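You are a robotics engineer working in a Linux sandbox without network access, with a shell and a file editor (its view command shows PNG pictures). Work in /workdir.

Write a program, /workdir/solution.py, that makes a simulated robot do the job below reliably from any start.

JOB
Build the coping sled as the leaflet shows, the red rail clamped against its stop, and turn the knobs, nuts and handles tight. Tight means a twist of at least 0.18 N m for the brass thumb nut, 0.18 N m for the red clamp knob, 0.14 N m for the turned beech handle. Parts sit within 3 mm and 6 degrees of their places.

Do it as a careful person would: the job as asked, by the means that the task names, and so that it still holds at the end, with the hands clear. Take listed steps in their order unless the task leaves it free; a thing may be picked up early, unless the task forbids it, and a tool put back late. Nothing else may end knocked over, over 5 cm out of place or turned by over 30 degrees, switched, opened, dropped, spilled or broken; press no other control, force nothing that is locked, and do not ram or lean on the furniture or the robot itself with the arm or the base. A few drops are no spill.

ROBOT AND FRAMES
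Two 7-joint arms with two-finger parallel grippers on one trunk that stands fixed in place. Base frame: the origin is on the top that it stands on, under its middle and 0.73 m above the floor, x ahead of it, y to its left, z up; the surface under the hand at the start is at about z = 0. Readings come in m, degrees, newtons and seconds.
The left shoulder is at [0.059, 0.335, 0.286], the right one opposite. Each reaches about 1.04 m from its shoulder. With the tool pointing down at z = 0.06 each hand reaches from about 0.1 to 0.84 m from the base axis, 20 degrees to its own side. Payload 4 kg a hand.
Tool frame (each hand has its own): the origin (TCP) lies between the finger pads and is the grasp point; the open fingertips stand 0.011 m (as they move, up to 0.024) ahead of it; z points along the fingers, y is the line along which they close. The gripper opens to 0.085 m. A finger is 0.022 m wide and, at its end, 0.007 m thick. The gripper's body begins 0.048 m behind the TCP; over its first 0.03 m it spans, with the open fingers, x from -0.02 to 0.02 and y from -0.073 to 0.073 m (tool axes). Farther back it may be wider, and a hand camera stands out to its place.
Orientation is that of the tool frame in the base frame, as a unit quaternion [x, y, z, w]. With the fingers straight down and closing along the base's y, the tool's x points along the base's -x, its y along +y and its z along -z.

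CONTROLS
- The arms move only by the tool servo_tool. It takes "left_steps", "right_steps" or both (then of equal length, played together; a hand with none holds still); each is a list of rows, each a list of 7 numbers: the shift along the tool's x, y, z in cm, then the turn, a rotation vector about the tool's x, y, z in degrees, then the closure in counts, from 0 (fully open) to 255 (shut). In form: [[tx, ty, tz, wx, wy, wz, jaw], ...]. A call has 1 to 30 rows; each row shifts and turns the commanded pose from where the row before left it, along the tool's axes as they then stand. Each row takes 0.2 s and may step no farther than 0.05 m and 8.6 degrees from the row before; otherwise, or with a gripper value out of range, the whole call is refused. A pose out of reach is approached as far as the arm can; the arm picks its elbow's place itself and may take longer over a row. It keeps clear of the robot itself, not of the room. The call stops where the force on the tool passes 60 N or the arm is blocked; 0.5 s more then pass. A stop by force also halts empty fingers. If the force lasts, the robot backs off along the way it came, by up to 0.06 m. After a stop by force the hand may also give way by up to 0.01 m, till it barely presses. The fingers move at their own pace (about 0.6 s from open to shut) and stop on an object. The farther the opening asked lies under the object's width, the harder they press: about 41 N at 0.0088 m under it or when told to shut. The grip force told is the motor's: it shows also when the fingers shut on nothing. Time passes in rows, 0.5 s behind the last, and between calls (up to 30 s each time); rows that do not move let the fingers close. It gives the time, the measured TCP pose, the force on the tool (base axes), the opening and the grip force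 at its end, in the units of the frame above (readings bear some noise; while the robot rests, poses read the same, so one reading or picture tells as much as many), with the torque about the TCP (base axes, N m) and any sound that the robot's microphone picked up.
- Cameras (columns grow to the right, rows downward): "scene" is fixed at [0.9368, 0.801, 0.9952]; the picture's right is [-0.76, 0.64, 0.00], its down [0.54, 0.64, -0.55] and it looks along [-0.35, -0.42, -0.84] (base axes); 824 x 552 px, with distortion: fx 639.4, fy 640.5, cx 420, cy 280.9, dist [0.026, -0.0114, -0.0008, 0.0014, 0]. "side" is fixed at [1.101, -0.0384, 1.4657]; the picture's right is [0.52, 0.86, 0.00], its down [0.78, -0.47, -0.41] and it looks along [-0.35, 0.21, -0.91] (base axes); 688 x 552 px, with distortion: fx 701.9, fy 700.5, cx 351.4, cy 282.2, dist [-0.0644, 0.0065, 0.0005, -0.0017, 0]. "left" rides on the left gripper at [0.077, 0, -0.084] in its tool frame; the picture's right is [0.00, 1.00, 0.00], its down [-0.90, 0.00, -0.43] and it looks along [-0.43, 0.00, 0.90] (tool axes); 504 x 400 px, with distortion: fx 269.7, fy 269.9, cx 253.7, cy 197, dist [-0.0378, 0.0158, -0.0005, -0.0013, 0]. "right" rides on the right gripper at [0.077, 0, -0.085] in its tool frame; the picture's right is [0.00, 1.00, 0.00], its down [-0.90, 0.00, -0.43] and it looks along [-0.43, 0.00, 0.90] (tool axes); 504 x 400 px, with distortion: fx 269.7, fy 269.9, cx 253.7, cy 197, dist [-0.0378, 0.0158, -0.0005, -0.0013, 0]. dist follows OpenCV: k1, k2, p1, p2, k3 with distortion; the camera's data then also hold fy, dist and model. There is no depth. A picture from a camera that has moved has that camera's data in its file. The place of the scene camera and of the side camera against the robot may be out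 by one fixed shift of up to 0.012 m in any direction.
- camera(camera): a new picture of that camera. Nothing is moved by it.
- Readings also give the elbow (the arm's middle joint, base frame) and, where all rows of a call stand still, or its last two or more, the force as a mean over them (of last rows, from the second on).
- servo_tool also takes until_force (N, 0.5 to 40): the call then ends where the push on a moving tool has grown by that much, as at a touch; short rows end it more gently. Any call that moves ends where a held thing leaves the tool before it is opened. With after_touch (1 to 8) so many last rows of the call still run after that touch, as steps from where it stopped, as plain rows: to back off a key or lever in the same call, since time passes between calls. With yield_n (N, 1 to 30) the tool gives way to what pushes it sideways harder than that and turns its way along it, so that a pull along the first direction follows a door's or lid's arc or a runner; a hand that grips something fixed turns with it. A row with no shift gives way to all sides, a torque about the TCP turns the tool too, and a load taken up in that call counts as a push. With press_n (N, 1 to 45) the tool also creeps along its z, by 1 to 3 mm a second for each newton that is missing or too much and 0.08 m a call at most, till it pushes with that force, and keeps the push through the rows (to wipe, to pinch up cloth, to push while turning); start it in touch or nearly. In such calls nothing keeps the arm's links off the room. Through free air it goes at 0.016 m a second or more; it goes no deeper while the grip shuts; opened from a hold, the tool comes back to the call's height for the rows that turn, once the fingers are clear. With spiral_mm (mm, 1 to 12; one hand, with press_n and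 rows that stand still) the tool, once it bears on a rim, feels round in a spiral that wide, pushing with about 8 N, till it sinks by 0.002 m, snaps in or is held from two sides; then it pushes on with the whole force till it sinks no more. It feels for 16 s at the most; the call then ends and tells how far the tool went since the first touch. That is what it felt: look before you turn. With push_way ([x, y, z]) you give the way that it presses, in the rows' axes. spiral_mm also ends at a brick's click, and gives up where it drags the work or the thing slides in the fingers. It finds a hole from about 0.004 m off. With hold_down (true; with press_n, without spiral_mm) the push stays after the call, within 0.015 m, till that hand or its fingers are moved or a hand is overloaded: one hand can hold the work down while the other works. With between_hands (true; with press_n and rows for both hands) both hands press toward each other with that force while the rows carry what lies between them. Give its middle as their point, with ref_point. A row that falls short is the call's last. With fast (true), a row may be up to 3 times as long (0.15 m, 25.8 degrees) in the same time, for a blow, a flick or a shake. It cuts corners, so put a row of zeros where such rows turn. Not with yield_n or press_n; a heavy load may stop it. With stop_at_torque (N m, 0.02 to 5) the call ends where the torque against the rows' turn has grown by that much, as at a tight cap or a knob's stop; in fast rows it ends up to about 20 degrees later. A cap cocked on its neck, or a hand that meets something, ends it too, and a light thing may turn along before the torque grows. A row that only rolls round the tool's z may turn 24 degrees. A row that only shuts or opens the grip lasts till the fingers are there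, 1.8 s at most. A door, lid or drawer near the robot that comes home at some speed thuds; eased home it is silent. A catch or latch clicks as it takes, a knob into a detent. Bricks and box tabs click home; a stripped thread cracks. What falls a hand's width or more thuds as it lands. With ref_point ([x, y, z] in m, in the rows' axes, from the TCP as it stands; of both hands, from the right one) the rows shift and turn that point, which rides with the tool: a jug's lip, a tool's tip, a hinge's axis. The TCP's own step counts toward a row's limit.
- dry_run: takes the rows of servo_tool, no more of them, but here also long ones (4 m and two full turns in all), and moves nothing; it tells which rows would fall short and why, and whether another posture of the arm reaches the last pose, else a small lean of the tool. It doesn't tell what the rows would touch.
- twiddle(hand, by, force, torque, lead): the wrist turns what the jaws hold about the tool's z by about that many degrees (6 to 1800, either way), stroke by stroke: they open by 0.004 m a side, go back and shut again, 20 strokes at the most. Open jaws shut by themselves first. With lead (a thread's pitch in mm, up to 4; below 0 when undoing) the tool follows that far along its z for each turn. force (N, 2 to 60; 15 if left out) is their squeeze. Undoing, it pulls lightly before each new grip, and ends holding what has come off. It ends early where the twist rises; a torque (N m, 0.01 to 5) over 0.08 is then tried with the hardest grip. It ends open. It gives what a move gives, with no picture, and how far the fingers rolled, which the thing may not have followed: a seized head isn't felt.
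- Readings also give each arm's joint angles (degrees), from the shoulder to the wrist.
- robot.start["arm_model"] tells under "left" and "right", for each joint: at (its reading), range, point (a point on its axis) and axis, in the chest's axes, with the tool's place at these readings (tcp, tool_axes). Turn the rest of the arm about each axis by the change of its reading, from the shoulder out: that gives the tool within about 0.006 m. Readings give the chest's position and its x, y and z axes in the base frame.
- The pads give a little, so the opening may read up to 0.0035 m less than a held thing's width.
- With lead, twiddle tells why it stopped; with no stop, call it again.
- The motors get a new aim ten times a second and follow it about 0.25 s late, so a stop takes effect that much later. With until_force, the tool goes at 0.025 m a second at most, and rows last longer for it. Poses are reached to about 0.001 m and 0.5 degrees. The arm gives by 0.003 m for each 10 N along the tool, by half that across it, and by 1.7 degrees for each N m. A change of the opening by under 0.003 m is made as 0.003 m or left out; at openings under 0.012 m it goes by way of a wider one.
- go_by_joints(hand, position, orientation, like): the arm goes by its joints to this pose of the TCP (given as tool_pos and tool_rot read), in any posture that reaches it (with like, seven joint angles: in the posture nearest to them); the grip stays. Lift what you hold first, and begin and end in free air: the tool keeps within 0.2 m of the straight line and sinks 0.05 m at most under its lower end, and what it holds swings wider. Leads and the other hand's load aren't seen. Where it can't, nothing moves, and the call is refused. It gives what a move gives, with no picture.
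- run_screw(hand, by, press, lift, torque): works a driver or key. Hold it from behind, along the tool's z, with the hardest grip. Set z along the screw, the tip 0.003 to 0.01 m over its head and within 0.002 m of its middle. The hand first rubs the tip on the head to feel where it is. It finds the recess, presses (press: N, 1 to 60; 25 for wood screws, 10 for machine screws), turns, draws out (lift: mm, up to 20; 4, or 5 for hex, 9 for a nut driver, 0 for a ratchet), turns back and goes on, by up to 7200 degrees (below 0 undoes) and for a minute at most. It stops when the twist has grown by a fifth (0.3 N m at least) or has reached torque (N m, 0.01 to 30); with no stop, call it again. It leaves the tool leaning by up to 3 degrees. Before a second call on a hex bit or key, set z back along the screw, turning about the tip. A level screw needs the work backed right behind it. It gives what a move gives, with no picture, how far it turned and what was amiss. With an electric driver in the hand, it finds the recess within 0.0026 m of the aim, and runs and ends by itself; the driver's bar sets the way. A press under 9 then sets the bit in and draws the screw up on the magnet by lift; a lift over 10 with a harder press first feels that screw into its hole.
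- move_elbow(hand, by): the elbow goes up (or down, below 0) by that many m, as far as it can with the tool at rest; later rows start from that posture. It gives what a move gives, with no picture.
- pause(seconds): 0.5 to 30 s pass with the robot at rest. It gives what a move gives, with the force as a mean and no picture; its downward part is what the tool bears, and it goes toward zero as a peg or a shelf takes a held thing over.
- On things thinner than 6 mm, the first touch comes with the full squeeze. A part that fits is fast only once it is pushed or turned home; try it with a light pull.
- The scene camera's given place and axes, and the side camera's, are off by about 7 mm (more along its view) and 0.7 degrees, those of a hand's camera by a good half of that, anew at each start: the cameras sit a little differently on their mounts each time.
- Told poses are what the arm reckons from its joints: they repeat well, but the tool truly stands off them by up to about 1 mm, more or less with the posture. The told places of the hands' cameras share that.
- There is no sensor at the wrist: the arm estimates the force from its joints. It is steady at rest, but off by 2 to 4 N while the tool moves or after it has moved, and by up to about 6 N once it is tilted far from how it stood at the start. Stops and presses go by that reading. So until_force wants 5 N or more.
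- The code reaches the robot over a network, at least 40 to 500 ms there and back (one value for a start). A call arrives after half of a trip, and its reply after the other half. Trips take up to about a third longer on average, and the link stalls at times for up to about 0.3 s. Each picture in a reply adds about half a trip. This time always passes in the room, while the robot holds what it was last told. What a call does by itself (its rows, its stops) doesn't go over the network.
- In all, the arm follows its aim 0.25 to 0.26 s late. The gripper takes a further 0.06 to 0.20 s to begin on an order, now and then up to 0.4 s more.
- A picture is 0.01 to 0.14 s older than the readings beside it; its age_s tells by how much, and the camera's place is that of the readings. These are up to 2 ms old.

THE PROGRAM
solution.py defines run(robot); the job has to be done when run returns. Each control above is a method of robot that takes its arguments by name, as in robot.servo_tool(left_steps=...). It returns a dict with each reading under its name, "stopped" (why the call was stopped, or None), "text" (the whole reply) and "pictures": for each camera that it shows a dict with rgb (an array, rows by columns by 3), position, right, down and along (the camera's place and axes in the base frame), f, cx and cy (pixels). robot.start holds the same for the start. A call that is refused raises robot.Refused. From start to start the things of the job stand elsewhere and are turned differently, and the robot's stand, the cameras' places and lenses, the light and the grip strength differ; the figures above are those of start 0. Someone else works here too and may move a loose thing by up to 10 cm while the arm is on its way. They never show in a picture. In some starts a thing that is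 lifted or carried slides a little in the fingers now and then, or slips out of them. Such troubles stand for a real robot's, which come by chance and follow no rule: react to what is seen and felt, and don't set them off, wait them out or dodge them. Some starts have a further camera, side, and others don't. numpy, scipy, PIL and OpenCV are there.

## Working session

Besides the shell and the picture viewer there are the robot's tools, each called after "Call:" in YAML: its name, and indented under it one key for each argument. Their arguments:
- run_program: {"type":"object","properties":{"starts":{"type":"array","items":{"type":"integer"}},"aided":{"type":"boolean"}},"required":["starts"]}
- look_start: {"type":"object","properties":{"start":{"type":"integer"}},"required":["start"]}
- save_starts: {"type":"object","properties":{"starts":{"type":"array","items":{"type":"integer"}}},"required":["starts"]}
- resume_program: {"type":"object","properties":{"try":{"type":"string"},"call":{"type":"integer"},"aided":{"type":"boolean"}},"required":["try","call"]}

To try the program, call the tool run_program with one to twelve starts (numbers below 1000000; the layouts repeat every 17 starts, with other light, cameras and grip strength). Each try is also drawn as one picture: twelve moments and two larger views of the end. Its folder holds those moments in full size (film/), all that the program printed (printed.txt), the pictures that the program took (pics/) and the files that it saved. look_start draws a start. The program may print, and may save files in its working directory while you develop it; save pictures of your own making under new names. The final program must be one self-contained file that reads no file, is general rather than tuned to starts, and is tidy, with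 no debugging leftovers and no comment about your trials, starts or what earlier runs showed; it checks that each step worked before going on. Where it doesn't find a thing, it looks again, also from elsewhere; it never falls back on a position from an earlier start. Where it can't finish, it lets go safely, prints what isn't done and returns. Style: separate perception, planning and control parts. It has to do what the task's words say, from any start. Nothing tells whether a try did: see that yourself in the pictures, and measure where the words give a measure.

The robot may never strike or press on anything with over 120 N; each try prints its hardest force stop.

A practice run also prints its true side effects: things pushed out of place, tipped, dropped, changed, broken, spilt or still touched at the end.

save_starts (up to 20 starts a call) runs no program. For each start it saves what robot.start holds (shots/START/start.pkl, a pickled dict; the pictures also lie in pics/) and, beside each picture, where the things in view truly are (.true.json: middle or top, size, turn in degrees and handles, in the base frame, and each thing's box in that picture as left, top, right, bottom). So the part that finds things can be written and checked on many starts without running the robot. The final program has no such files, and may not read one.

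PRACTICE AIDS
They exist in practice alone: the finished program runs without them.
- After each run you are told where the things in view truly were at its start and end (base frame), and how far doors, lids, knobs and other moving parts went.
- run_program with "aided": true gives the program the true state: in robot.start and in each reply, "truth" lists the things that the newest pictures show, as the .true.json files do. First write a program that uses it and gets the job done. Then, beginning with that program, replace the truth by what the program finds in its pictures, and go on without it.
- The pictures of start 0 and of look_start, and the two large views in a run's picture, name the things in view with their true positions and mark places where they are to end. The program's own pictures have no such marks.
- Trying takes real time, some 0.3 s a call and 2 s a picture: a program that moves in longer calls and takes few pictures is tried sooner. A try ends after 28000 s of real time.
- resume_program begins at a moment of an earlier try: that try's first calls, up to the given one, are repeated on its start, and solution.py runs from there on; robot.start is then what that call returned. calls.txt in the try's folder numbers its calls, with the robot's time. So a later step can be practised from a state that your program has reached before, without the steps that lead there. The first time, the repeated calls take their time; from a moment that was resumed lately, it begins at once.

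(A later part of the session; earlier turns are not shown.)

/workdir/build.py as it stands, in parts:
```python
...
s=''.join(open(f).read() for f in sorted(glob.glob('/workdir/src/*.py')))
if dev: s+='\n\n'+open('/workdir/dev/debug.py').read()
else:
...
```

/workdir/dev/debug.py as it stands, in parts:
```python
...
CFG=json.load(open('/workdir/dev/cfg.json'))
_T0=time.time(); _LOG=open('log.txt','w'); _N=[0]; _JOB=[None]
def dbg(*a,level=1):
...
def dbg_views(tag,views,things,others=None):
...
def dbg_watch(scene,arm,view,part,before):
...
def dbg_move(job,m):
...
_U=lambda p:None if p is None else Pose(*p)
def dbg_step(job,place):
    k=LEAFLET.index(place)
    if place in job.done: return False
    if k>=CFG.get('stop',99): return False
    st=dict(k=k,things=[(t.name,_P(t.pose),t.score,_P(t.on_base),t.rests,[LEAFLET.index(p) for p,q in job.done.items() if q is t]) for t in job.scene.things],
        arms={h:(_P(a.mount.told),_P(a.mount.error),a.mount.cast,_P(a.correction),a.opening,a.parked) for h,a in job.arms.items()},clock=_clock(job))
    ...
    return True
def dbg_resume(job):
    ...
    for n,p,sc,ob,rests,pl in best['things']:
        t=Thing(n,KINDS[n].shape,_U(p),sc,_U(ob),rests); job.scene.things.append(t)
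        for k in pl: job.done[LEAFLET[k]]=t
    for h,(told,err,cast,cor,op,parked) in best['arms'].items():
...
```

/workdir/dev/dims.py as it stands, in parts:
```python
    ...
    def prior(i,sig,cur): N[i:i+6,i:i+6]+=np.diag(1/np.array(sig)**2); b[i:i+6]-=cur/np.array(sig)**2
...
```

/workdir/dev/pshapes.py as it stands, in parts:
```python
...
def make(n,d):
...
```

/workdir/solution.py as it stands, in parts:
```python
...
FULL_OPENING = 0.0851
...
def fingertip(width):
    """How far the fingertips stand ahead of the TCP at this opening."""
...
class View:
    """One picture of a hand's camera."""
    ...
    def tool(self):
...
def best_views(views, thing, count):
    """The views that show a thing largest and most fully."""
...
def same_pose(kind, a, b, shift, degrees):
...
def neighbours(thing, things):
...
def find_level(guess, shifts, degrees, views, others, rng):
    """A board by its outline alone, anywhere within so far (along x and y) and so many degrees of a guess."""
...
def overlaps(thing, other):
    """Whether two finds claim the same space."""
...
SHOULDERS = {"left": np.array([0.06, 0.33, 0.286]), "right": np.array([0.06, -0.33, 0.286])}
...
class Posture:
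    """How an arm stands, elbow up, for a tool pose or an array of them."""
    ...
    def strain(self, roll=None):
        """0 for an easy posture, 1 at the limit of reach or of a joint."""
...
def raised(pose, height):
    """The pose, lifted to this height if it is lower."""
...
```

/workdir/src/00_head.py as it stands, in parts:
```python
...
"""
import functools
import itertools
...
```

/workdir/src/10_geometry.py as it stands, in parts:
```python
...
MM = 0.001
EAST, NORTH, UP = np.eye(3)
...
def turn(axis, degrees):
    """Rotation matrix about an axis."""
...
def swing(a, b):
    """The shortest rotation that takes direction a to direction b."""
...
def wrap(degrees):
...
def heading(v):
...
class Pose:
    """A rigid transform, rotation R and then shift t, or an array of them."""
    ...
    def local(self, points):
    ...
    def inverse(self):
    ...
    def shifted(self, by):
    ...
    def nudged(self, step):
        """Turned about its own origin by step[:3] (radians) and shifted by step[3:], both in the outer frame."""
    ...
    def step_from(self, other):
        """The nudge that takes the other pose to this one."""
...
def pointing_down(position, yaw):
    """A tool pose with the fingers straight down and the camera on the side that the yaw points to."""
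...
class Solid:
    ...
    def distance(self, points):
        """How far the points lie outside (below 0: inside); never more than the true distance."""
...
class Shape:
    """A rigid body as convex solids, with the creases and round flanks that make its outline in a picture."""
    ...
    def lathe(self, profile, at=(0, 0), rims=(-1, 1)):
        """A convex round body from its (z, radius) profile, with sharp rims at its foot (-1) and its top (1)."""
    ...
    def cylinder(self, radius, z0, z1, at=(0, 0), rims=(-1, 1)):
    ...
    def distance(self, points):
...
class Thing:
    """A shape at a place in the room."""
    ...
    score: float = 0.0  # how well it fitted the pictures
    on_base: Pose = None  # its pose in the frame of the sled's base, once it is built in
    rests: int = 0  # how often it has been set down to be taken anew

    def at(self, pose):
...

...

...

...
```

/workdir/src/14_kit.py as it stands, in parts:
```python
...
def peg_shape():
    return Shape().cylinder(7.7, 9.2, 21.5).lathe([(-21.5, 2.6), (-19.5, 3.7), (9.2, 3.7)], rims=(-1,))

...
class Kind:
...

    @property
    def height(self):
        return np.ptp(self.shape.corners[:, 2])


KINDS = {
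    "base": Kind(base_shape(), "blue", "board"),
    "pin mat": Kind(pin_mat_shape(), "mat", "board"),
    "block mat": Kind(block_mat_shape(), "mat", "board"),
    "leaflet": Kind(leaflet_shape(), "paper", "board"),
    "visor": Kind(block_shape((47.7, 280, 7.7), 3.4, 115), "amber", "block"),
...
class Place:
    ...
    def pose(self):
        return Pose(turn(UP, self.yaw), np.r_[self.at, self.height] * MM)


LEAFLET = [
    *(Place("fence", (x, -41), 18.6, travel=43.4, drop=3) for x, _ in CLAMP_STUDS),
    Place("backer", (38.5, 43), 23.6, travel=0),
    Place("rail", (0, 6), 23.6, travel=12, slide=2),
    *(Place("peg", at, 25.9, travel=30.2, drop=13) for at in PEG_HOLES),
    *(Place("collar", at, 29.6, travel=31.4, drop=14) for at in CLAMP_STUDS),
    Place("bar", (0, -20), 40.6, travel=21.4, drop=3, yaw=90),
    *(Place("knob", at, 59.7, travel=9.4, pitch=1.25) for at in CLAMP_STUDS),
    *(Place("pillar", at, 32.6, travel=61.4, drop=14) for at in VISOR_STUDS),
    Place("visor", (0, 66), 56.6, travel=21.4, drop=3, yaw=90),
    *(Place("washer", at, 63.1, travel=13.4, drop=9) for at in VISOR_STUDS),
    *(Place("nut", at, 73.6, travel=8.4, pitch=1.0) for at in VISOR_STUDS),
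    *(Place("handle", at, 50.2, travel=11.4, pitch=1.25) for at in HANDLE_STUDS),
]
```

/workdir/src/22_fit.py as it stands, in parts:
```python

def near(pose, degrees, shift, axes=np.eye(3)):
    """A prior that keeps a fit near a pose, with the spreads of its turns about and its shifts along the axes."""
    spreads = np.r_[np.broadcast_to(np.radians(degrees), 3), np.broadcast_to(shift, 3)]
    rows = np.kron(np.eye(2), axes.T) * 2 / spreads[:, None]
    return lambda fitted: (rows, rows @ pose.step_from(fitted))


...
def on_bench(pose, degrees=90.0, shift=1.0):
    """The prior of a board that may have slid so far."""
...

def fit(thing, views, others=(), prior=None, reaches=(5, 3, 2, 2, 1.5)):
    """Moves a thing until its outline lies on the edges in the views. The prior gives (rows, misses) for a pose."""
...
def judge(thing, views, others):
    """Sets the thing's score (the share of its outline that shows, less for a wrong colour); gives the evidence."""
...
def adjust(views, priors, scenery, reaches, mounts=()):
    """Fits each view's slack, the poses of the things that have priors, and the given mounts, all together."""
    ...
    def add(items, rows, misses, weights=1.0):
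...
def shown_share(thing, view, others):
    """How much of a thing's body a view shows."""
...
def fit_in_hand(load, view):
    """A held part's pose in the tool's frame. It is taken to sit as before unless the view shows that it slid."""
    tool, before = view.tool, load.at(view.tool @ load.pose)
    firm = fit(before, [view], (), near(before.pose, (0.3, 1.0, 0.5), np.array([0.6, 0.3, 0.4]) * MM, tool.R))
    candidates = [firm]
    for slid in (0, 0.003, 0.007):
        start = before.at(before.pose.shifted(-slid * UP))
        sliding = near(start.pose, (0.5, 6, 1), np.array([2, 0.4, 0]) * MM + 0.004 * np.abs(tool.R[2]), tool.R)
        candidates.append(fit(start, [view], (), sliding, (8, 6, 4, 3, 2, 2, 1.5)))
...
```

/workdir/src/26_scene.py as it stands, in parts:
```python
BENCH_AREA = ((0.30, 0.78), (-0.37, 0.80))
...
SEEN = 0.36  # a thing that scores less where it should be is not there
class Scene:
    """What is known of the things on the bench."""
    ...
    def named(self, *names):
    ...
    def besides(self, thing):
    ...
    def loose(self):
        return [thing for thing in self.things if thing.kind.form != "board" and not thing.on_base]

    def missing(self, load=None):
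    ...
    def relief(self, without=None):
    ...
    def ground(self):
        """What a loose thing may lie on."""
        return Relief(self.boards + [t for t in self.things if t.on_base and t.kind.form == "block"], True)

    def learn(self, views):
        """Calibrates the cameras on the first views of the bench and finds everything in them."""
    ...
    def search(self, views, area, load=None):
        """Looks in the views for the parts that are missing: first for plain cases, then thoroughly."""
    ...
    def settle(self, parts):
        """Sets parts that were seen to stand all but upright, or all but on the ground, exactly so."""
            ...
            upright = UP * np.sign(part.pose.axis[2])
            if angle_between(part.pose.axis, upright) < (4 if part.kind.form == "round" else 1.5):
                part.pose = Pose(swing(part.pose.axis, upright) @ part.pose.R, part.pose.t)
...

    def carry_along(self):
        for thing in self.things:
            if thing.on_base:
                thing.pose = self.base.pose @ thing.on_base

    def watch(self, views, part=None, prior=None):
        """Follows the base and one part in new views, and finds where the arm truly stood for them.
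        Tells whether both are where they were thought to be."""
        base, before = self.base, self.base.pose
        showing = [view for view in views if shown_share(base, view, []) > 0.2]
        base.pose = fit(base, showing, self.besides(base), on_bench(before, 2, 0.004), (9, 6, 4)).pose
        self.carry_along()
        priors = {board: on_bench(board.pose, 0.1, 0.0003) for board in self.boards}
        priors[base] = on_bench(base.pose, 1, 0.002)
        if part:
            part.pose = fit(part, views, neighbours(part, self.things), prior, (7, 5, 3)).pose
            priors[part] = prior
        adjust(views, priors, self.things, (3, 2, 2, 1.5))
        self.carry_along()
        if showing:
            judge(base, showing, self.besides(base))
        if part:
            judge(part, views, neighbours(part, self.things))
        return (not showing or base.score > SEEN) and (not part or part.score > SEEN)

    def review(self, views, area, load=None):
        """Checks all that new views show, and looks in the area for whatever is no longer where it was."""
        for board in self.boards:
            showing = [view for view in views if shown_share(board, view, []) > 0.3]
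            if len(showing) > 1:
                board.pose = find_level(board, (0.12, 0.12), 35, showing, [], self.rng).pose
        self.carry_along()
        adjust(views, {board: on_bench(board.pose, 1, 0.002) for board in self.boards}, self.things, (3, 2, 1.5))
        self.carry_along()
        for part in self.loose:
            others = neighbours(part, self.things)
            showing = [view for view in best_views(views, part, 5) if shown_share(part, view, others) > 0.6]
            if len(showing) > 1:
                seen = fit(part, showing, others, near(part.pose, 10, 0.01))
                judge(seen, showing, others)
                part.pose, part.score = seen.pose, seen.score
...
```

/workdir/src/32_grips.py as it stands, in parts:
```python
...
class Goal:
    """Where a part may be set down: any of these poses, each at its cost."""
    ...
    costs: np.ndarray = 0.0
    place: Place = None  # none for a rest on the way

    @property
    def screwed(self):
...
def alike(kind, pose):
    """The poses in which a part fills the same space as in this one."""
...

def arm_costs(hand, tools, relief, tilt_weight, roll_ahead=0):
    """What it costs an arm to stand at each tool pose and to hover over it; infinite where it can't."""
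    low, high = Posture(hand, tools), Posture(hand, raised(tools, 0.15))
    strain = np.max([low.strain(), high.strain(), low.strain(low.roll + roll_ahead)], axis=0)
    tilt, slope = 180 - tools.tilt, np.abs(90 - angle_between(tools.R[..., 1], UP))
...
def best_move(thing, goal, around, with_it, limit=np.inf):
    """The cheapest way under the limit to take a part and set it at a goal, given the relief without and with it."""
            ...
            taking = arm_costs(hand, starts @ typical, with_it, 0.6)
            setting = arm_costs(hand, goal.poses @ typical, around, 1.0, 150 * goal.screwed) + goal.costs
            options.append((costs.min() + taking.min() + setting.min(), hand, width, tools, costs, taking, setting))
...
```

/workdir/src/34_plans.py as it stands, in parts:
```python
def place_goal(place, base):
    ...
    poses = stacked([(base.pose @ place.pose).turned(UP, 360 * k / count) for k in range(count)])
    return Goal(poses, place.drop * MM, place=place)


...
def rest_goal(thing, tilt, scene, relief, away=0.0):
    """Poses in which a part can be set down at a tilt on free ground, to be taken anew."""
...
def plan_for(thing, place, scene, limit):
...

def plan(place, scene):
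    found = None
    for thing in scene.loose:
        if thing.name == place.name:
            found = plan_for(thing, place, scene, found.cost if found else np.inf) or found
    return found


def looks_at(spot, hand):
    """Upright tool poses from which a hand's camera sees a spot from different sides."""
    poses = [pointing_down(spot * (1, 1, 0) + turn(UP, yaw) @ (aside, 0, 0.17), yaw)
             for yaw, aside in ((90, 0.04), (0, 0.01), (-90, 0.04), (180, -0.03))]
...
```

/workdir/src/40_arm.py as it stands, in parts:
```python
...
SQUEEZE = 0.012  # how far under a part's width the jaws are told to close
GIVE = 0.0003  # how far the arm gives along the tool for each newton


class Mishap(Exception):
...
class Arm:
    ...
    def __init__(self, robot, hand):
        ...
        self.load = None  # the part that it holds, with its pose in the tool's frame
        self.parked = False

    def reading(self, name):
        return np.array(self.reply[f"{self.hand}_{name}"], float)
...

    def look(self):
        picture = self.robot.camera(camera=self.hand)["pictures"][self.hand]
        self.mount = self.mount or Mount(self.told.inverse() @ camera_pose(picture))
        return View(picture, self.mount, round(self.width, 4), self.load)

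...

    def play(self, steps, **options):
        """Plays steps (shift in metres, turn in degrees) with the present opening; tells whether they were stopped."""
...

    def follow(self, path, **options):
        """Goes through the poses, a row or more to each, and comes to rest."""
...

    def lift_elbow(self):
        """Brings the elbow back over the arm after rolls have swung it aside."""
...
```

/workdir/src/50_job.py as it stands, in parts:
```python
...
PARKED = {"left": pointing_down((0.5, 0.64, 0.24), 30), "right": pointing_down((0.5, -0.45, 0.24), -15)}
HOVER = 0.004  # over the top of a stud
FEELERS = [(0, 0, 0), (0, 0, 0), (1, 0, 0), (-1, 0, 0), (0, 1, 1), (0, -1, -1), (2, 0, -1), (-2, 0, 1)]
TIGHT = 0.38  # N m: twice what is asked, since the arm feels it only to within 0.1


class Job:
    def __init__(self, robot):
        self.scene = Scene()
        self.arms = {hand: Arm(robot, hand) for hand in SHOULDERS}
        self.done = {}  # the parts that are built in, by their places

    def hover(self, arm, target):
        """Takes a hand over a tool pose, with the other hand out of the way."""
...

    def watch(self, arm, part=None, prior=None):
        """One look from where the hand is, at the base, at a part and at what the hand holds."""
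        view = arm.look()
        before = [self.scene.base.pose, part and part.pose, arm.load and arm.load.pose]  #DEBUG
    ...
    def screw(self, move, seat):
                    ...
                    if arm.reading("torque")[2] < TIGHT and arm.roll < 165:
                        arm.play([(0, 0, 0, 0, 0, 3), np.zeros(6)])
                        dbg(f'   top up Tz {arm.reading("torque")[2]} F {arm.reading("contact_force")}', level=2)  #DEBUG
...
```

View /tmp/m.png

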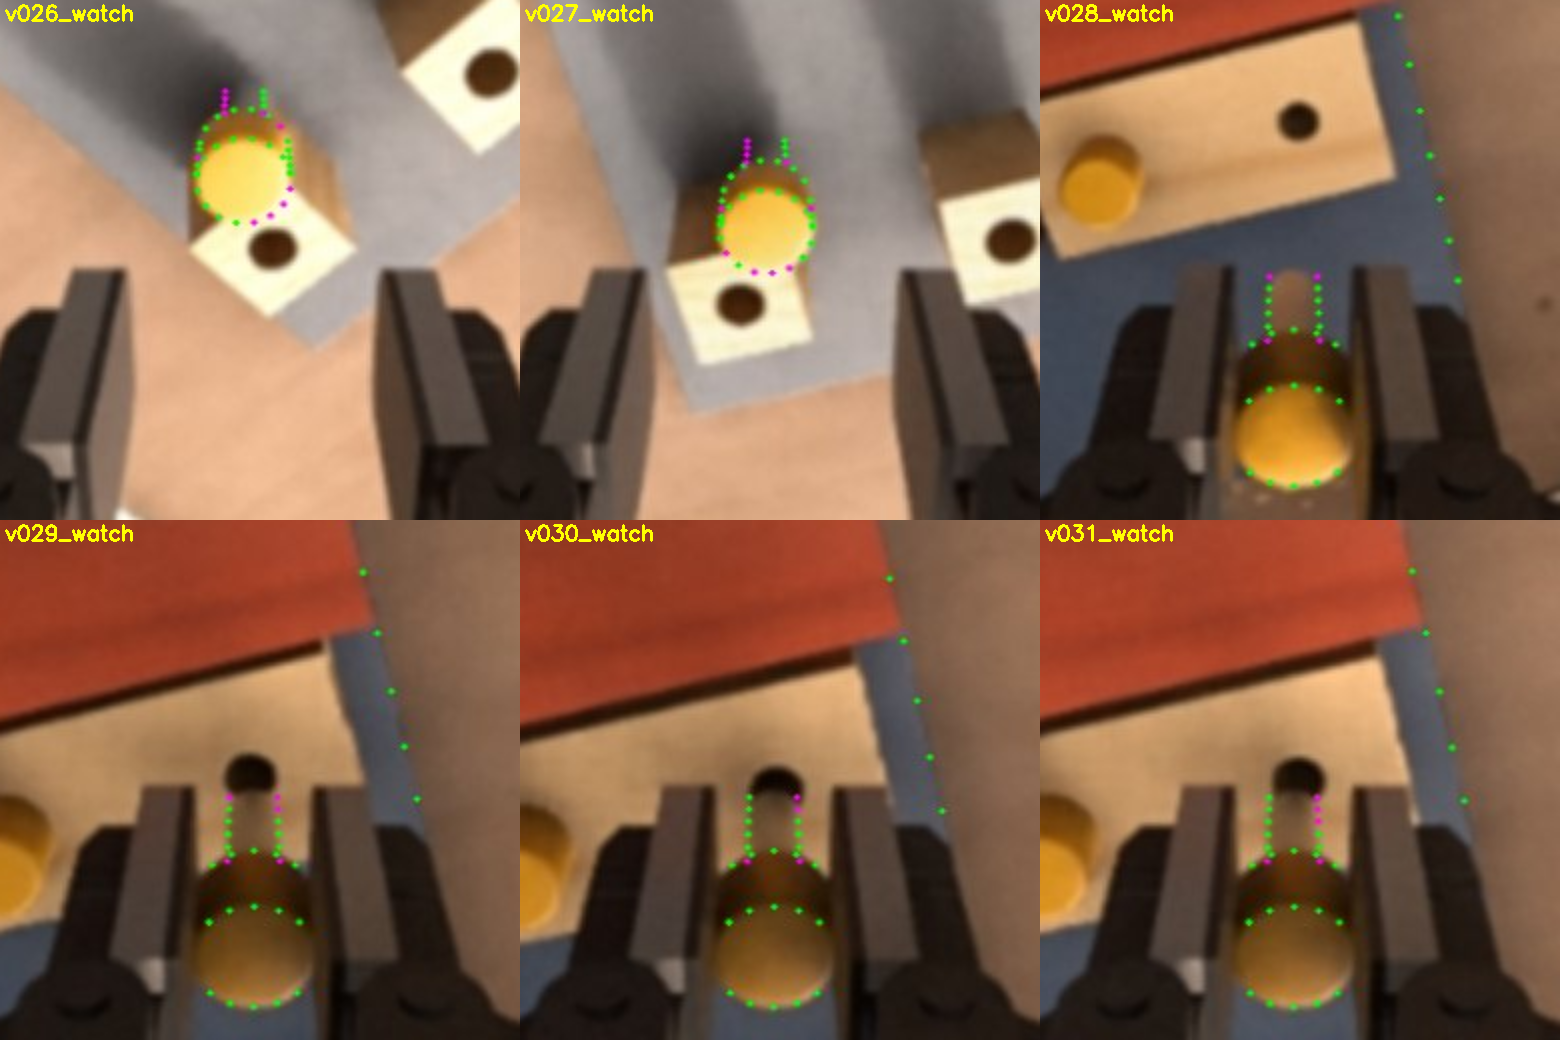

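```bash
cd /workdir; cp -r src data/src_ctx4_start; python3 - <<'E'
def sub(p,a,b,n=1):
    s=open(p).read(); assert s.count(a)>=1,(p,a); open(p,'w').write(s.replace(a,b) if n==0 else s.replace(a,b,n))
sub('src/14_kit.py','''    return Shape().cylinder(7.7, 9.2, 21.5).lathe([(-21.5, 2.6), (-19.5, 3.7), (9.2, 3.7)], rims=(-1,))''',
'''    shape = Shape().cylinder(7.7, 9.2, 21.5).cylinder(3.7, -19.5, 9.2, rims=(-1,))
    return shape.lathe([(-21.5, 2.6), (-19.5, 3.7)], rims=())''')
sub('src/14_kit.py','''        return Pose(turn(UP, self.yaw), np.r_[self.at, self.height] * MM)
''','''        return Pose(turn(UP, self.yaw), np.r_[self.at, self.height] * MM)

    def misses(self, on_base):
        """How far a pose lies aside of the place and above it (mm), and by how many degrees it is turned."""
        kind, offset = KINDS[self.name], self.pose.local(on_base.t) / MM
        tilt = min(on_base.tilt, 180 - on_base.tilt) if kind.either_way_up else on_base.tilt
        yaw = wrap(2 * (heading(on_base.R[:, 1]) - heading(self.pose.R[:, 1]))) / 2 if kind.form == "block" else 0
        return np.hypot(*offset[:2]), offset[2], np.hypot(tilt, yaw)

    def seats(self, on_base):
        aside, above, turned = self.misses(on_base)
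        return np.hypot(aside, above) < 2.4 and turned < (2.5 if KINDS[self.name].form == "block" else 5)

    def threads(self, on_base):
        """Whether a part in this pose sits on the place's threaded stud, at any height."""
        aside, above, turned = self.misses(on_base)
        return self.pitch and aside < 3.5 and -3 < above < self.travel + 2 and turned < 8
''')
sub('src/10_geometry.py','''    on_base: Pose = None  # its pose in the frame of the sled's base, once it is built in
''','''    on_base: Pose = None  # its pose in the frame of the sled's base, while it moves along with that
    place: "Place" = None  # once it is built in
''')
sub('src/22_fit.py','''def near(pose, degrees, shift, axes=np.eye(3)):
    """A prior that keeps a fit near a pose, with the spreads of its turns about and its shifts along the axes."""
    spreads = np.r_[np.broadcast_to(np.radians(degrees), 3), np.broadcast_to(shift, 3)]
    rows = np.kron(np.eye(2), axes.T) * 2 / spreads[:, None]
    return lambda fitted: (rows, rows @ pose.step_from(fitted))
''','''def near(pose, degrees, shift, axes=np.eye(3), pivot=None):
    """A prior that keeps a fit near a pose, with the spreads of its turns about and its shifts along the axes."""
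    spreads = np.r_[np.broadcast_to(np.radians(degrees), 3), np.broadcast_to(shift, 3)]
    rows = np.kron(np.eye(2), axes.T) * 2 / spreads[:, None]
    if pivot is not None:
        rows[3:, :3] = np.cross(pivot - pose.t, rows[3:, 3:])
    return lambda fitted: (rows, rows @ pose.step_from(fitted))
''')
sub('src/22_fit.py','''def fit(thing, views''','''def placed(part):
    """The prior of a part that has been let go of in its place."""
    return near(part.pose, (2, 2, 10), 0.003)


def fit(thing, views''')
sub('src/22_fit.py','''    firm = fit(before, [view], (), near(before.pose, (0.3, 1.0, 0.5), np.array([0.6, 0.3, 0.4]) * MM, tool.R))
''','''    pads = tool(UP * (fingertip(view.width) - 0.007))
    firm = fit(before, [view], (), near(before.pose, (0.3, 2, 0.5), np.array([0.6, 0.3, 0.4]) * MM, tool.R, pads))
''')
sub('src/22_fit.py','''np.array([2, 0.4, 0]) * MM + 0.004 * np.abs(tool.R[2]), tool.R)''','''np.array([2, 0.4, 0]) * MM + 0.004 * np.abs(tool.R[2]), tool.R, pads)''')

p='src/26_scene.py'; s=open(p).read()
s=s.replace('''thing.kind.form != "board" and not thing.on_base]
''','''thing.kind.form != "board" and not thing.place]

    @property
    def open_places(self):
        return [place for place in LEAFLET if all(thing.place is not place for thing in self.things)]

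    @property
    def unsecured(self):
        """The parts that are built in but that nothing holds yet."""
        return self.named("backer", "rail") if "bar" in (place.name for place in self.open_places) else []

    def on_base(self, thing):
        return self.base.pose.inverse() @ thing.pose

    def part_at(self, place):
        """A part that lies in this place, or sits on its thread, and isn't yet taken as built in."""
        parts = [(part, self.on_base(part)) for part in self.loose if part.name == place.name]
        return next((part for part, pose in parts if place.seats(pose) or place.threads(pose)), None)
''')
s=s.replace('''        return self.named("backer", "rail") if "bar" in (place.name for place in self.open_places) else []
''','''        clamped = all(bar.place for bar in self.named("bar"))
        return [part for part in self.named("backer", "rail") if part.place and not clamped]
''')
s=s.replace("if t.on_base and t.kind.form","if t.place and t.kind.form")
s=s.replace('''< (4 if part.kind.form == "round" else 1.5):''','''< (4 if part.kind.form == "round" and part.name != "peg" else 1.5):''')
a=s.index('    def carry_along(self):')
s=s[:a]+'''    def carry_along(self):
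        for thing in self.things:
            if thing.on_base:
                thing.pose = self.base.pose @ thing.on_base

    def follow_base(self, views, reach):
        """Finds the base close to where it was or, failing that, anywhere within reach."""
        def trial(pose):
            base.pose = pose
            self.carry_along()
            judge(base, views, self.besides(base))
            return base.score

        base = self.base
        close = fit(base, views, self.besides(base), on_bench(base.pose, 2, 0.004), (9, 6, 4, 3, 2)).pose
        score = trial(close)
        if score < 0.55 and trial(find_level(base, (reach, reach), 30, views, [], self.rng).pose) < score + 0.1:
            trial(close)

    def watch(self, view, part=None, prior=resting):
        """Follows the base and one part in a new view, and finds where the arm truly stood for it.
        Tells whether both show where they are now thought to be."""
        base = self.base
        base_shows = shown_share(base, view, []) > 0.2
        if base_shows:
            self.follow_base([view], 0.04)
        priors = {board: on_bench(board.pose, 0.1, 0.0003) for board in self.boards}
        priors[base] = on_bench(base.pose, 1, 0.002)
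        if part:
            priors[part], part.on_base = prior(part), None
            part.pose = fit(part, [view], neighbours(part, self.things), priors[part], (7, 5, 3)).pose
        adjust([view], priors, self.things, (3, 2, 2, 1.5))
        self.carry_along()
        if part:
            judge(part, [view], neighbours(part, self.things))
        return (not base_shows or base.score > SEEN) and (not part or part.score > SEEN)

    def seen_again(self, part, views, least=2):
        """A part fitted anew to the views that show it well, if there are enough of them."""
        others = neighbours(part, self.things)
        showing = [view for view in best_views(views, part, 5) if shown_share(part, view, others) > 0.5]
        if len(showing) < least:
            return None
        seen = fit(part, showing, others, near(part.pose, 10, 0.01))
        judge(seen, showing, others)
        return seen

    def out_of_place(self, parts, views, least=2):
        """Those of the built-in parts that the views show to have left their places."""
        sights = [(part, self.seen_again(part, views, least)) for part in parts]
        return [part for part, seen in sights
                if seen and (seen.score < SEEN - 0.1 or not part.place.seats(self.on_base(seen)))]

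    def seek_on_stud(self, place, views):
        """Looks for a missing part at its place, at any height on the way down."""
        kind, seat = KINDS[place.name], self.base.pose @ place.pose
        trials = []
        for height, yaw in itertools.product(np.arange(0, place.travel + 1, 4), (0, 20, 40) if kind.lobes == 6 else [0]):
            guess = Thing(place.name, kind.shape, seat.turned(UP, yaw).shifted(height * MM * UP))
            self.things.append(guess)
            trials.append(self.seen_again(guess, views))
            self.things.pop()
        found = [part for part in trials if part and part.score > SEEN + 0.08 and
                 not any(overlaps(part, other) for other in self.loose)]
        self.things += sorted(found, key=lambda part: -part.score)[:1]

    def review(self, views, area, load=None):
        """Checks all that new views show, and looks in the area for whatever is no longer where it was."""
        showing = [view for view in views if shown_share(self.base, view, []) > 0.2]
        if showing:
            self.follow_base(showing, 0.12)
        priors = {board: on_bench(board.pose, 0.2, 0.0005) for board in self.boards}
        adjust(views, priors | {self.base: on_bench(self.base.pose, 1, 0.002)}, self.things, (3, 2, 1.5))
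        self.carry_along()
        for part in self.out_of_place(self.unsecured, views):
            part.place = part.on_base = None
        for part in self.loose:
            seen = self.seen_again(part, views)
            if seen and seen.score < part.kind.clear_score - 0.05:
                self.things.remove(part)
            elif seen:
                part.pose, part.score, part.on_base = seen.pose, seen.score, None
        for place in self.open_places[:1]:
            if place.name in self.missing(load):
                self.seek_on_stud(place, views)
        self.search(views, area, load)
        self.settle([part for part in self.loose if not part.on_base])
'''
open(p,'w').write(s)

sub('src/32_grips.py','''    place: Place = None  # none for a rest on the way
''','''    place: Place = None  # none for a rest on the way
    base: Pose = None  # where the sled's base stood when the poses were worked out
''')
sub('src/32_grips.py','''def arm_costs(hand, tools, relief, tilt_weight, roll_ahead=0):''','''def arm_costs(hand, tools, relief, tilt_weight, roll_room=0):''')
sub('src/32_grips.py','''low.strain(low.roll + roll_ahead)''','''low.strain(np.abs(low.roll) + roll_room)''')
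sub('src/32_grips.py','''1.0, 150 * goal.screwed)''','''1.0, 100 * goal.screwed)''')
sub('src/34_plans.py','''place=place)
''','''place=place, base=base.pose)
''')
sub('src/34_plans.py','''def plan(place, scene):
    found = None
    for thing in scene.loose:
        if thing.name == place.name:
            found = plan_for(thing, place, scene, found.cost if found else np.inf) or found
    return found
''','''def plan_hold(part, place, scene):
    """The move that takes hold of a part on its thread, to screw it on from there."""
    goal = Goal(alike(part.kind, part.pose), place=place, base=scene.base.pose)
    move = best_move(part, goal, scene.relief(part), scene.relief())
    return move and replace(move, start=move.end)


def plan_clearing(parts, scene):
    """The move that takes the nearest thing that can be taken away from around some parts."""
    def gap(thing):
        return min(part.distance(thing.pose(thing.shape.skin)).min() for part in parts)

    for thing in sorted((thing for thing in scene.loose if thing not in parts), key=gap):
        if gap(thing) < 0.05 and thing.rests < 3:
            around = scene.relief(thing)
            for tilt in (0, thing.kind.lying) if thing.name != "peg" else (thing.kind.lying,):
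                move = best_move(thing, rest_goal(thing, tilt, scene, around, 0.1), around, scene.relief())
                if move:
                    return move
    return None


def plan(place, scene):
    """The best next move toward filling a place, if there is any."""
    parts, found = [part for part in scene.loose if part.name == place.name], None
    for part in parts:
        found = plan_for(part, place, scene, found.cost if found else np.inf) or found
    return found or parts and plan_clearing(parts, scene)
''')
sub('src/34_plans.py','''    poses = [pointing_down(spot * (1, 1, 0) + turn''','''    spot = np.r_[np.clip(spot[0], 0.46, 0.66), spot[1], 0]
    poses = [pointing_down(spot + turn''')

p='src/40_arm.py'; s=open(p).read()
a=s.index('    def play(self'); b=s.index('    def follow(self')
s=s[:a]+'''    def play(self, steps, openings=None, **options):
        """Plays steps (shift in metres, turn in degrees), each with its opening; tells whether they were stopped."""
        jaws = 255 * (1 - np.array(openings or [self.opening] * len(steps)) / FULL_OPENING)
        rows = [[*(100 * np.array(step[:3], float)).tolist(), *map(float, step[3:]), int(np.clip(round(jaw), 0, 255))]
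                for step, jaw in zip(steps, jaws)]
        for first in range(0, len(rows), 30):
            self.reply = self.robot.servo_tool(**{f"{self.hand}_steps": rows[first:first + 30]}, **options)
            if self.load and self.width < self.opening + SQUEEZE / 3:
                name, self.load = self.load.name, None
                raise Mishap(f"the {name} slipped out", self.pose.t)
            if self.reply["stopped"]:
                return True
        return False

'''+s[b:]
a=s.index('    def lift_elbow(self')
s=s[:a]+'''    def lift_elbow(self, within=0.12):
        """Brings the elbow back over the arm after rolls have swung it aside."""
        if np.linalg.norm(self.reading("elbow") - Posture(self.hand, self.pose).elbow) > within:
            with contextlib.suppress(self.robot.Refused):
                self.reply = self.robot.move_elbow(hand=self.hand, by=0.3)

    def stroke(self, degrees, pitch):
        """Leans on the held part and rolls it along its thread; tells whether a rising torque stopped that."""
        return self.play([along(LEAN), *rolling(degrees, pitch * degrees / 360)], stop_at_torque=SEATED)

    def regrip(self, rise, degrees, width):
        """Lets go of a part on its thread, rolls back and grips it again."""
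        steps = [along(-rise), STILL, *rolling(-degrees), STILL, STILL]
        self.play(steps, [self.opening, *[width + 0.012] * (len(steps) - 2), self.opening])

    def tighten(self, idle):
        """Leans on the held part and turns it on in small steps till it is tight, or till the pads creep round it at
        a twist that is enough. Idle is the torque that the arm tells while the part turns freely."""
        twists = []
        self.play([along(LEAN)])
        while len(twists) < 10 and self.roll < 165:
            self.play(rolling(4))
            twists.append(self.twist - idle)
            if twists[-1] > TIGHT or sum(twist > ENOUGH for twist in twists) > 3:
                dbg('   twists', np.round(twists, 2), 'idle', round(idle, 2), self.reading("contact_force"))  #DEBUG
                return True
        dbg('   NOT TIGHT twists', np.round(twists, 2), 'idle', round(idle, 2), self.reading("contact_force"))  #DEBUG
        return False
'''
s=s.replace('''GIVE = 0.0003  # how far the arm gives along the tool for each newton
''','''LEAN = 0.0045  # so much of the arm's give presses with some 9 N, which keeps the loose base from turning along
SEATED, ENOUGH, TIGHT = 0.35, 0.2, 0.42  # N m: what stops a stroke, what has to be reached, and what is aimed at
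STILL = np.zeros(6)


def along(shift):
    return np.array([0, 0, shift, 0, 0, 0])


def rolling(degrees, shift=0.0):
    """Steps that roll the tool about its axis while it advances."""
    count = max(int(np.ceil(abs(degrees) / 23.9)), 1)
    return [np.array([0, 0, shift, 0, 0, degrees]) / count] * count
''').replace('np.zeros(6)]','STILL]').replace('''    def look(self):''','''    @property
    def twist(self):
        """The torque against turning a part in, while the tool points down."""
        return self.reading("torque")[2]

    def look(self):''')
open(p,'w').write(s)
sub('src/00_head.py','import functools','import contextlib\nimport functools')

p='src/50_job.py'; s=open(p).read()
a=s.index('HOVER ='); b=s.index('    def hover(self')
s=s[:a]+'''HOVER = 0.004  # over the top of a stud
FEELERS = [(0, 0, 0), (0, 0, 0), (1, 0, 0), (-1, 0, 0), (0, 1, 1), (0, -1, -1), (2, 0, -1), (-2, 0, 1)]  # mm, mm, 0.3 deg
STROKE = 240  # degrees: whole lobes of a knob, and little enough for the swinging elbow to stay over the leaflet


class Job:
    def __init__(self, robot):
        self.scene = Scene()
        self.arms = {hand: Arm(robot, hand) for hand in SHOULDERS}
        self.tightened = set()  # places

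'''+s[b:]
a=s.index('    def watch(self')
s=s[:a]+'''    def look_everywhere(self, attempt):
        """Surveys the whole bench again, from other spots than before."""
        views = self.survey(turn(UP, 100 * attempt)[:2, 0] * 0.02)
        self.scene.review(views, BENCH_AREA)
        dbg_views('survey', views, self.scene.things)  #DEBUG
        dbg('   surveyed, missing', self.scene.missing())  #DEBUG

    def watch(self, arm, part=None, prior=resting):
        """One look from where the hand is, at the base, at a part and at what the hand holds."""
        arm.view = view = arm.look()
        before = [self.scene.base.pose, part and part.pose, arm.load and arm.load.pose]  #DEBUG
        if arm.load:
            view.held = arm.load = fit_in_hand(arm.load, view)
        as_thought = self.scene.watch(view, part, prior)
        arm.stand_by(view)
        dbg_watch(self.scene, arm, view, part, before)  #DEBUG
        return as_thought

    def take(self, move):
        """Takes hold of a part; tells whether it lay as the move was planned for."""
        arm, part = self.arms[move.hand], move.part
        planned, start = part.pose, part.pose.inverse() @ move.start
        arm.opening = min(move.width + 2 * move.take_gap, FULL_OPENING)
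        self.hover(arm, move.start @ move.grip)
        if not self.watch(arm, part):
            raise Mishap(f"the {part.name} or the base isn't where it was", planned.t)
        self.scene.settle([part])
        if not same_pose(part.kind, part.pose, planned, 0.002, 4):
            return False
        target = part.pose @ start @ move.grip
        arm.glide(raised(target, arm.pose.t[2]))
        if arm.feel(target, 8) > 0.003:
            raise Mishap(f"something is in the way of the {part.name}", part.pose.t)
        arm.settle(target)
        if not arm.shut_on(move.width):
            dbg('   width', arm.width, move.width)  #DEBUG
            arm.open(move.width + 2 * move.take_gap)
            raise Mishap(f"the {part.name} isn't gripped", part.pose.t)
        held = arm.pose.inverse() @ part.pose @ start
        dbg(f'   gripped w {arm.width*1000:.1f}/{move.width*1000:.1f} F {arm.reading("grasp_force")} off {((held.t-move.grip.inverse().t)*1000).round(1)}', level=2)  #DEBUG
        arm.load = part.at(Pose(move.grip.R.T, held.t * (1, 0, 1) + move.grip.inverse().t * NORTH))
        self.scene.things.remove(part)
        return True

    def let_go(self, move):
        """Opens the hand and lifts it away; gives the part, where it was left."""
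        arm = self.arms[move.hand]
        part = arm.load.at(arm.pose @ arm.load.pose)
        arm.open(move.width + 2 * move.leave_gap)
        self.scene.things.append(part)
        self.fly(arm, arm.pose)
        return part

    def rest(self, move):
        """Sets the held part down on free ground."""
        arm = self.arms[move.hand]
        self.hover(arm, move.end @ move.grip)
        self.watch(arm)
        target = move.end.shifted((move.drop or -0.001) * UP) @ arm.load.pose.inverse()
        arm.glide(raised(target, arm.pose.t[2]))
        arm.feel(target.shifted(0.006 * UP), 6)
        arm.feel(target, 5, gently=True)
        part = self.let_go(move)
        part.pose, part.rests = move.end, part.rests + 1
        if not self.watch(arm, part) or part.pose.tilt > 10:
            self.look_round(move.end.t)
        self.scene.settle([part])

    def put_back(self, move):
        self.rest(replace(move, end=move.start, leave_gap=move.take_gap, drop=0))

    def seat(self, move, short=0.0):
        """The tool's pose for the held part to sit in its place, or so many millimetres short of its stop."""
        place, load = move.goal.place, self.arms[move.hand].load
        on_base = Pose(turn(UP, heading(move.goal.base.R.T @ move.end.R[:, 0])), place.pose.t + short * MM * NORTH)
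        return self.scene.base.pose @ on_base @ load.pose.inverse()

    def insert(self, move):
        """Lowers the held part into its place, or onto its thread, feeling about if it is stopped on the way.
        Tells whether it is in, or so far in that it finds its own way once it is let go of."""
        arm, place = self.arms[move.hand], move.goal.place
        top = place.travel * MM
        depth = top - 0.0025 if place.pitch else move.drop or -0.001
        self.hover(arm, self.seat(move, place.slide))
        if not self.watch(arm):
            self.look_round(self.scene.base.pose.t)
            self.hover(arm, self.seat(move, place.slide))
            if not self.watch(arm):
                return False
        height = top + HOVER
        arm.glide(raised(self.seat(move, place.slide), arm.pose.t[2]))
        arm.feel(self.seat(move, place.slide).shifted(height * UP), 8)
        for attempt, (along_pads, across, yaw) in enumerate(FEELERS):
            self.watch(arm)
            seat = self.seat(move, place.slide)
            shift = turn(UP, heading(arm.pose.R[:, 1])) @ (across, along_pads, 0) * MM
            aim = seat.nudged(np.r_[0, 0, 0.006 * yaw, shift])
            arm.settle(aim.shifted(height * UP))
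            dbg(f'   aim miss {((arm.pose.t-aim.t)[:2]*1000).round(2)} {np.degrees(aim.step_from(arm.pose)[:3]).round(2)}', level=2)  #DEBUG
            entered = max(height - HOVER - 0.004, depth)
            if arm.feel(aim.shifted(entered * UP), 6, gently=True) < 0.002 and entered > depth:
                arm.feel(aim.shifted(depth * UP), 7)
            above = arm.pose.t[2] - seat.t[2]
            dbg(f'   in: above {above*1000:.1f} (depth {depth*1000:.1f} travel {place.travel}) side {((arm.pose.t-seat.t)[:2]*1000).round(1)} F {arm.reading("contact_force")}')  #DEBUG
            if above < max(depth, 0) + 0.002 or above < top - 0.012 and attempt >= 3:
                return True
            height = min(above, top) + HOVER
            arm.glide(aim.shifted(height * UP))
        return False

    def screw(self, move):
        """Screws the held part down stroke by stroke and tightens it."""
        arm, place = self.arms[move.hand], move.goal.place
        arm.lift_elbow(0.05)
        start, low, idle = arm.pose, self.seat(move).t[2], []
        rolled = 0
        dbg(f'   screw from j7 {arm.roll} above {(start.t[2]-low)*1000:.1f}', level=2)  #DEBUG
        total = 0  #DEBUG
        for _ in range(int(place.travel / place.pitch * 360 / STROKE) + 6):
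            stopped = arm.stroke(STROKE / 2 - rolled, place.pitch * MM)
            total -= rolled  #DEBUG
            rolled = heading(start.R.T @ arm.pose.R[:, 0])
            total += rolled  #DEBUG
            dbg(f'   stroke t={arm.reply["clock"]} total {total:.0f} above {(arm.pose.t[2]-low)*1000:.1f} side {((arm.pose.t-start.t)[:2]*1000).round(1)} F {arm.reading("contact_force")} Tz {arm.twist} j7 {arm.roll} w {arm.width} elbow z {arm.reading("elbow")[2]:.2f}', level=2)  #DEBUG
            free = np.median(idle) if idle else 0.0
            rise = LEAN
            if stopped or arm.twist - free > ENOUGH + 0.05:
                if not stopped:
                    arm.play([along(-LEAN)])
                if arm.tighten(free):
                    dbg(f'   tight after {total:.0f} deg, above {(arm.pose.t[2]-low)*1000:.1f}')  #DEBUG
                    self.tightened.add(place)
                    break
                rolled = heading(start.R.T @ arm.pose.R[:, 0])
                rise += max(low - arm.pose.t[2], 0)
            else:
                idle.append(arm.twist)
            back = 60 * round((rolled + STROKE / 2) / 60)
            arm.regrip(rise, back, move.width)
            rolled -= back
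        else:
            arm.play([along(LEAN)])
        arm.play([along(-LEAN)])

    def leave_in_place(self, move):
        """Lets go of the held part at its place and looks at how it sits there."""
        arm, place, scene = self.arms[move.hand], move.goal.place, self.scene
        part = self.let_go(move)
        left = scene.on_base(part)
        above = left.t[2] - place.pose.t[2]
        caught = above > (0.006 if place.pitch else move.drop + 0.002)
        part.on_base = Pose(swing(left.axis, UP) @ left.R, place.pose.t)
        seen = self.watch(arm, part, placed)
        dbg(f'   left {part.name} seen {seen} {part.score:.2f} caught {caught} misses {np.round(place.misses(scene.on_base(part)),1)}')  #DEBUG
        if caught or not seen or not scene.part_at(place) or scene.out_of_place(scene.unsecured, [arm.view], 1):
            self.look_round(part.pose.t)

    def advance(self, place):
        """Makes one move toward filling a place; tells whether there was any to make."""
        scene, part = self.scene, self.scene.part_at(place)
        if part and place.seats(scene.on_base(part)) and (place in self.tightened or not place.pitch):
            part.place, part.on_base = place, scene.on_base(part)
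            return True
        self.tightened.discard(place)
        move = plan_hold(part, place, scene) if part else plan(place, scene)
        if not move:
            return False
        dbg_move(self, move)  #DEBUG
        arm = self.arms[move.hand]
        if not self.take(move):
            return True
        if not move.goal.place:
            self.rest(move)
        elif part or self.insert(move):
            if place.pitch:
                self.screw(move)
                dbg_after_screw(self, move)  #DEBUG
            if place.slide:
                arm.glide(self.seat(move, -1.2).shifted(0.0005 * UP))
            self.leave_in_place(move)
        else:
            self.put_back(move)
        return True

    def build(self):
        """Fills the places in the leaflet's order, as far as that works."""
        if not dbg_resume(self):  #DEBUG
          self.scene.learn(self.survey())
        moves, surveys = collections.Counter(), collections.Counter()
        while self.scene.open_places:
            place = self.scene.open_places[0]
            if not moves[place] and not dbg_step(self, place): break  #DEBUG
            moves[place] += 1
            if moves[place] > 25 or surveys[place] > 3:
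                break
            try:
                if not self.advance(place):
                    dbg('   NO PLAN')  #DEBUG
                    surveys[place] += 1
                    self.look_everywhere(surveys[place])
            except Mishap as mishap:
                print(f"Looking again: {mishap}.")
                dbg(f"   MISHAP {mishap}")  #DEBUG
                self.look_round(mishap.spot)
        for arm in self.arms.values():
            self.fly(arm, PARKED[arm.hand])


def run(robot):
    Job(robot).build()
'''
open(p,'w').write(s)
sub('src/00_head.py','import contextlib','import collections\nimport contextlib')
sub('src/40_arm.py','''        self.parked = False
''','''        self.parked = False
        self.view = None  # its latest
''')
sub('src/40_arm.py','''        return View(picture, self.mount, round(self.width, 4), self.load)''','''        self.view = View(picture, self.mount, round(self.width, 4), self.load)
        return self.view''')
sub('src/50_job.py','arm.view = view = arm.look()','view = arm.look()')

p='dev/debug.py'; s=open(p).read()
s=s.replace('''    k=LEAFLET.index(place)
    if place in job.done: return False
''','''    k=_ALL.index(place)
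''').replace("[LEAFLET.index(p) for p,q in job.done.items() if q is t]","[_ALL.index(t.place)] if t.place else []")
s=s.replace("t=Thing(n,KINDS[n].shape,_U(p),sc,_U(ob),rests); job.scene.things.append(t)\n        for k in pl: job.done[LEAFLET[k]]=t","t=Thing(n,KINDS[n].shape,_U(p),sc,_U(ob),_ALL[pl[0]] if pl else None,rests); job.scene.things.append(t)")
s=s.replace("_T0=time.time();","_ALL=list(LEAFLET)\nif CFG.get('only'): LEAFLET[:]=[_ALL[k] for k in CFG['only']]\n_T0=time.time();")
s+='''
def dbg_after_screw(job,move):
    if not CFG.get('undo'): return
    arm=job.arms[move.hand]; w=move.width
    arm.regrip(0,60,w); arm.play([along(LEAN)]); out=[]
    for k in range(9):
        arm.play(rolling(-2)); out.append(arm.twist)
    dbg('   UNDO',np.round(out,2),arm.reading('contact_force'),level=0)
    arm.play([along(0.008)]); out=[]
    for k in range(14):
        arm.play(rolling(4)); out.append(arm.twist)
    dbg('   REDO',np.round(out,2),arm.reading('contact_force'),level=0)
    arm.play([along(-0.008-LEAN)])
'''
open(p,'w').write(s)
E
echo '{"print":0,"stop":99,"only":[9,16,18],"undo":1}' > dev/cfg.json; python3 build.py dev; python3 -m pyflakes solution.py 2>&1 | head
```

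```text
2239 lines
python3.13: No module named pyflakes
```

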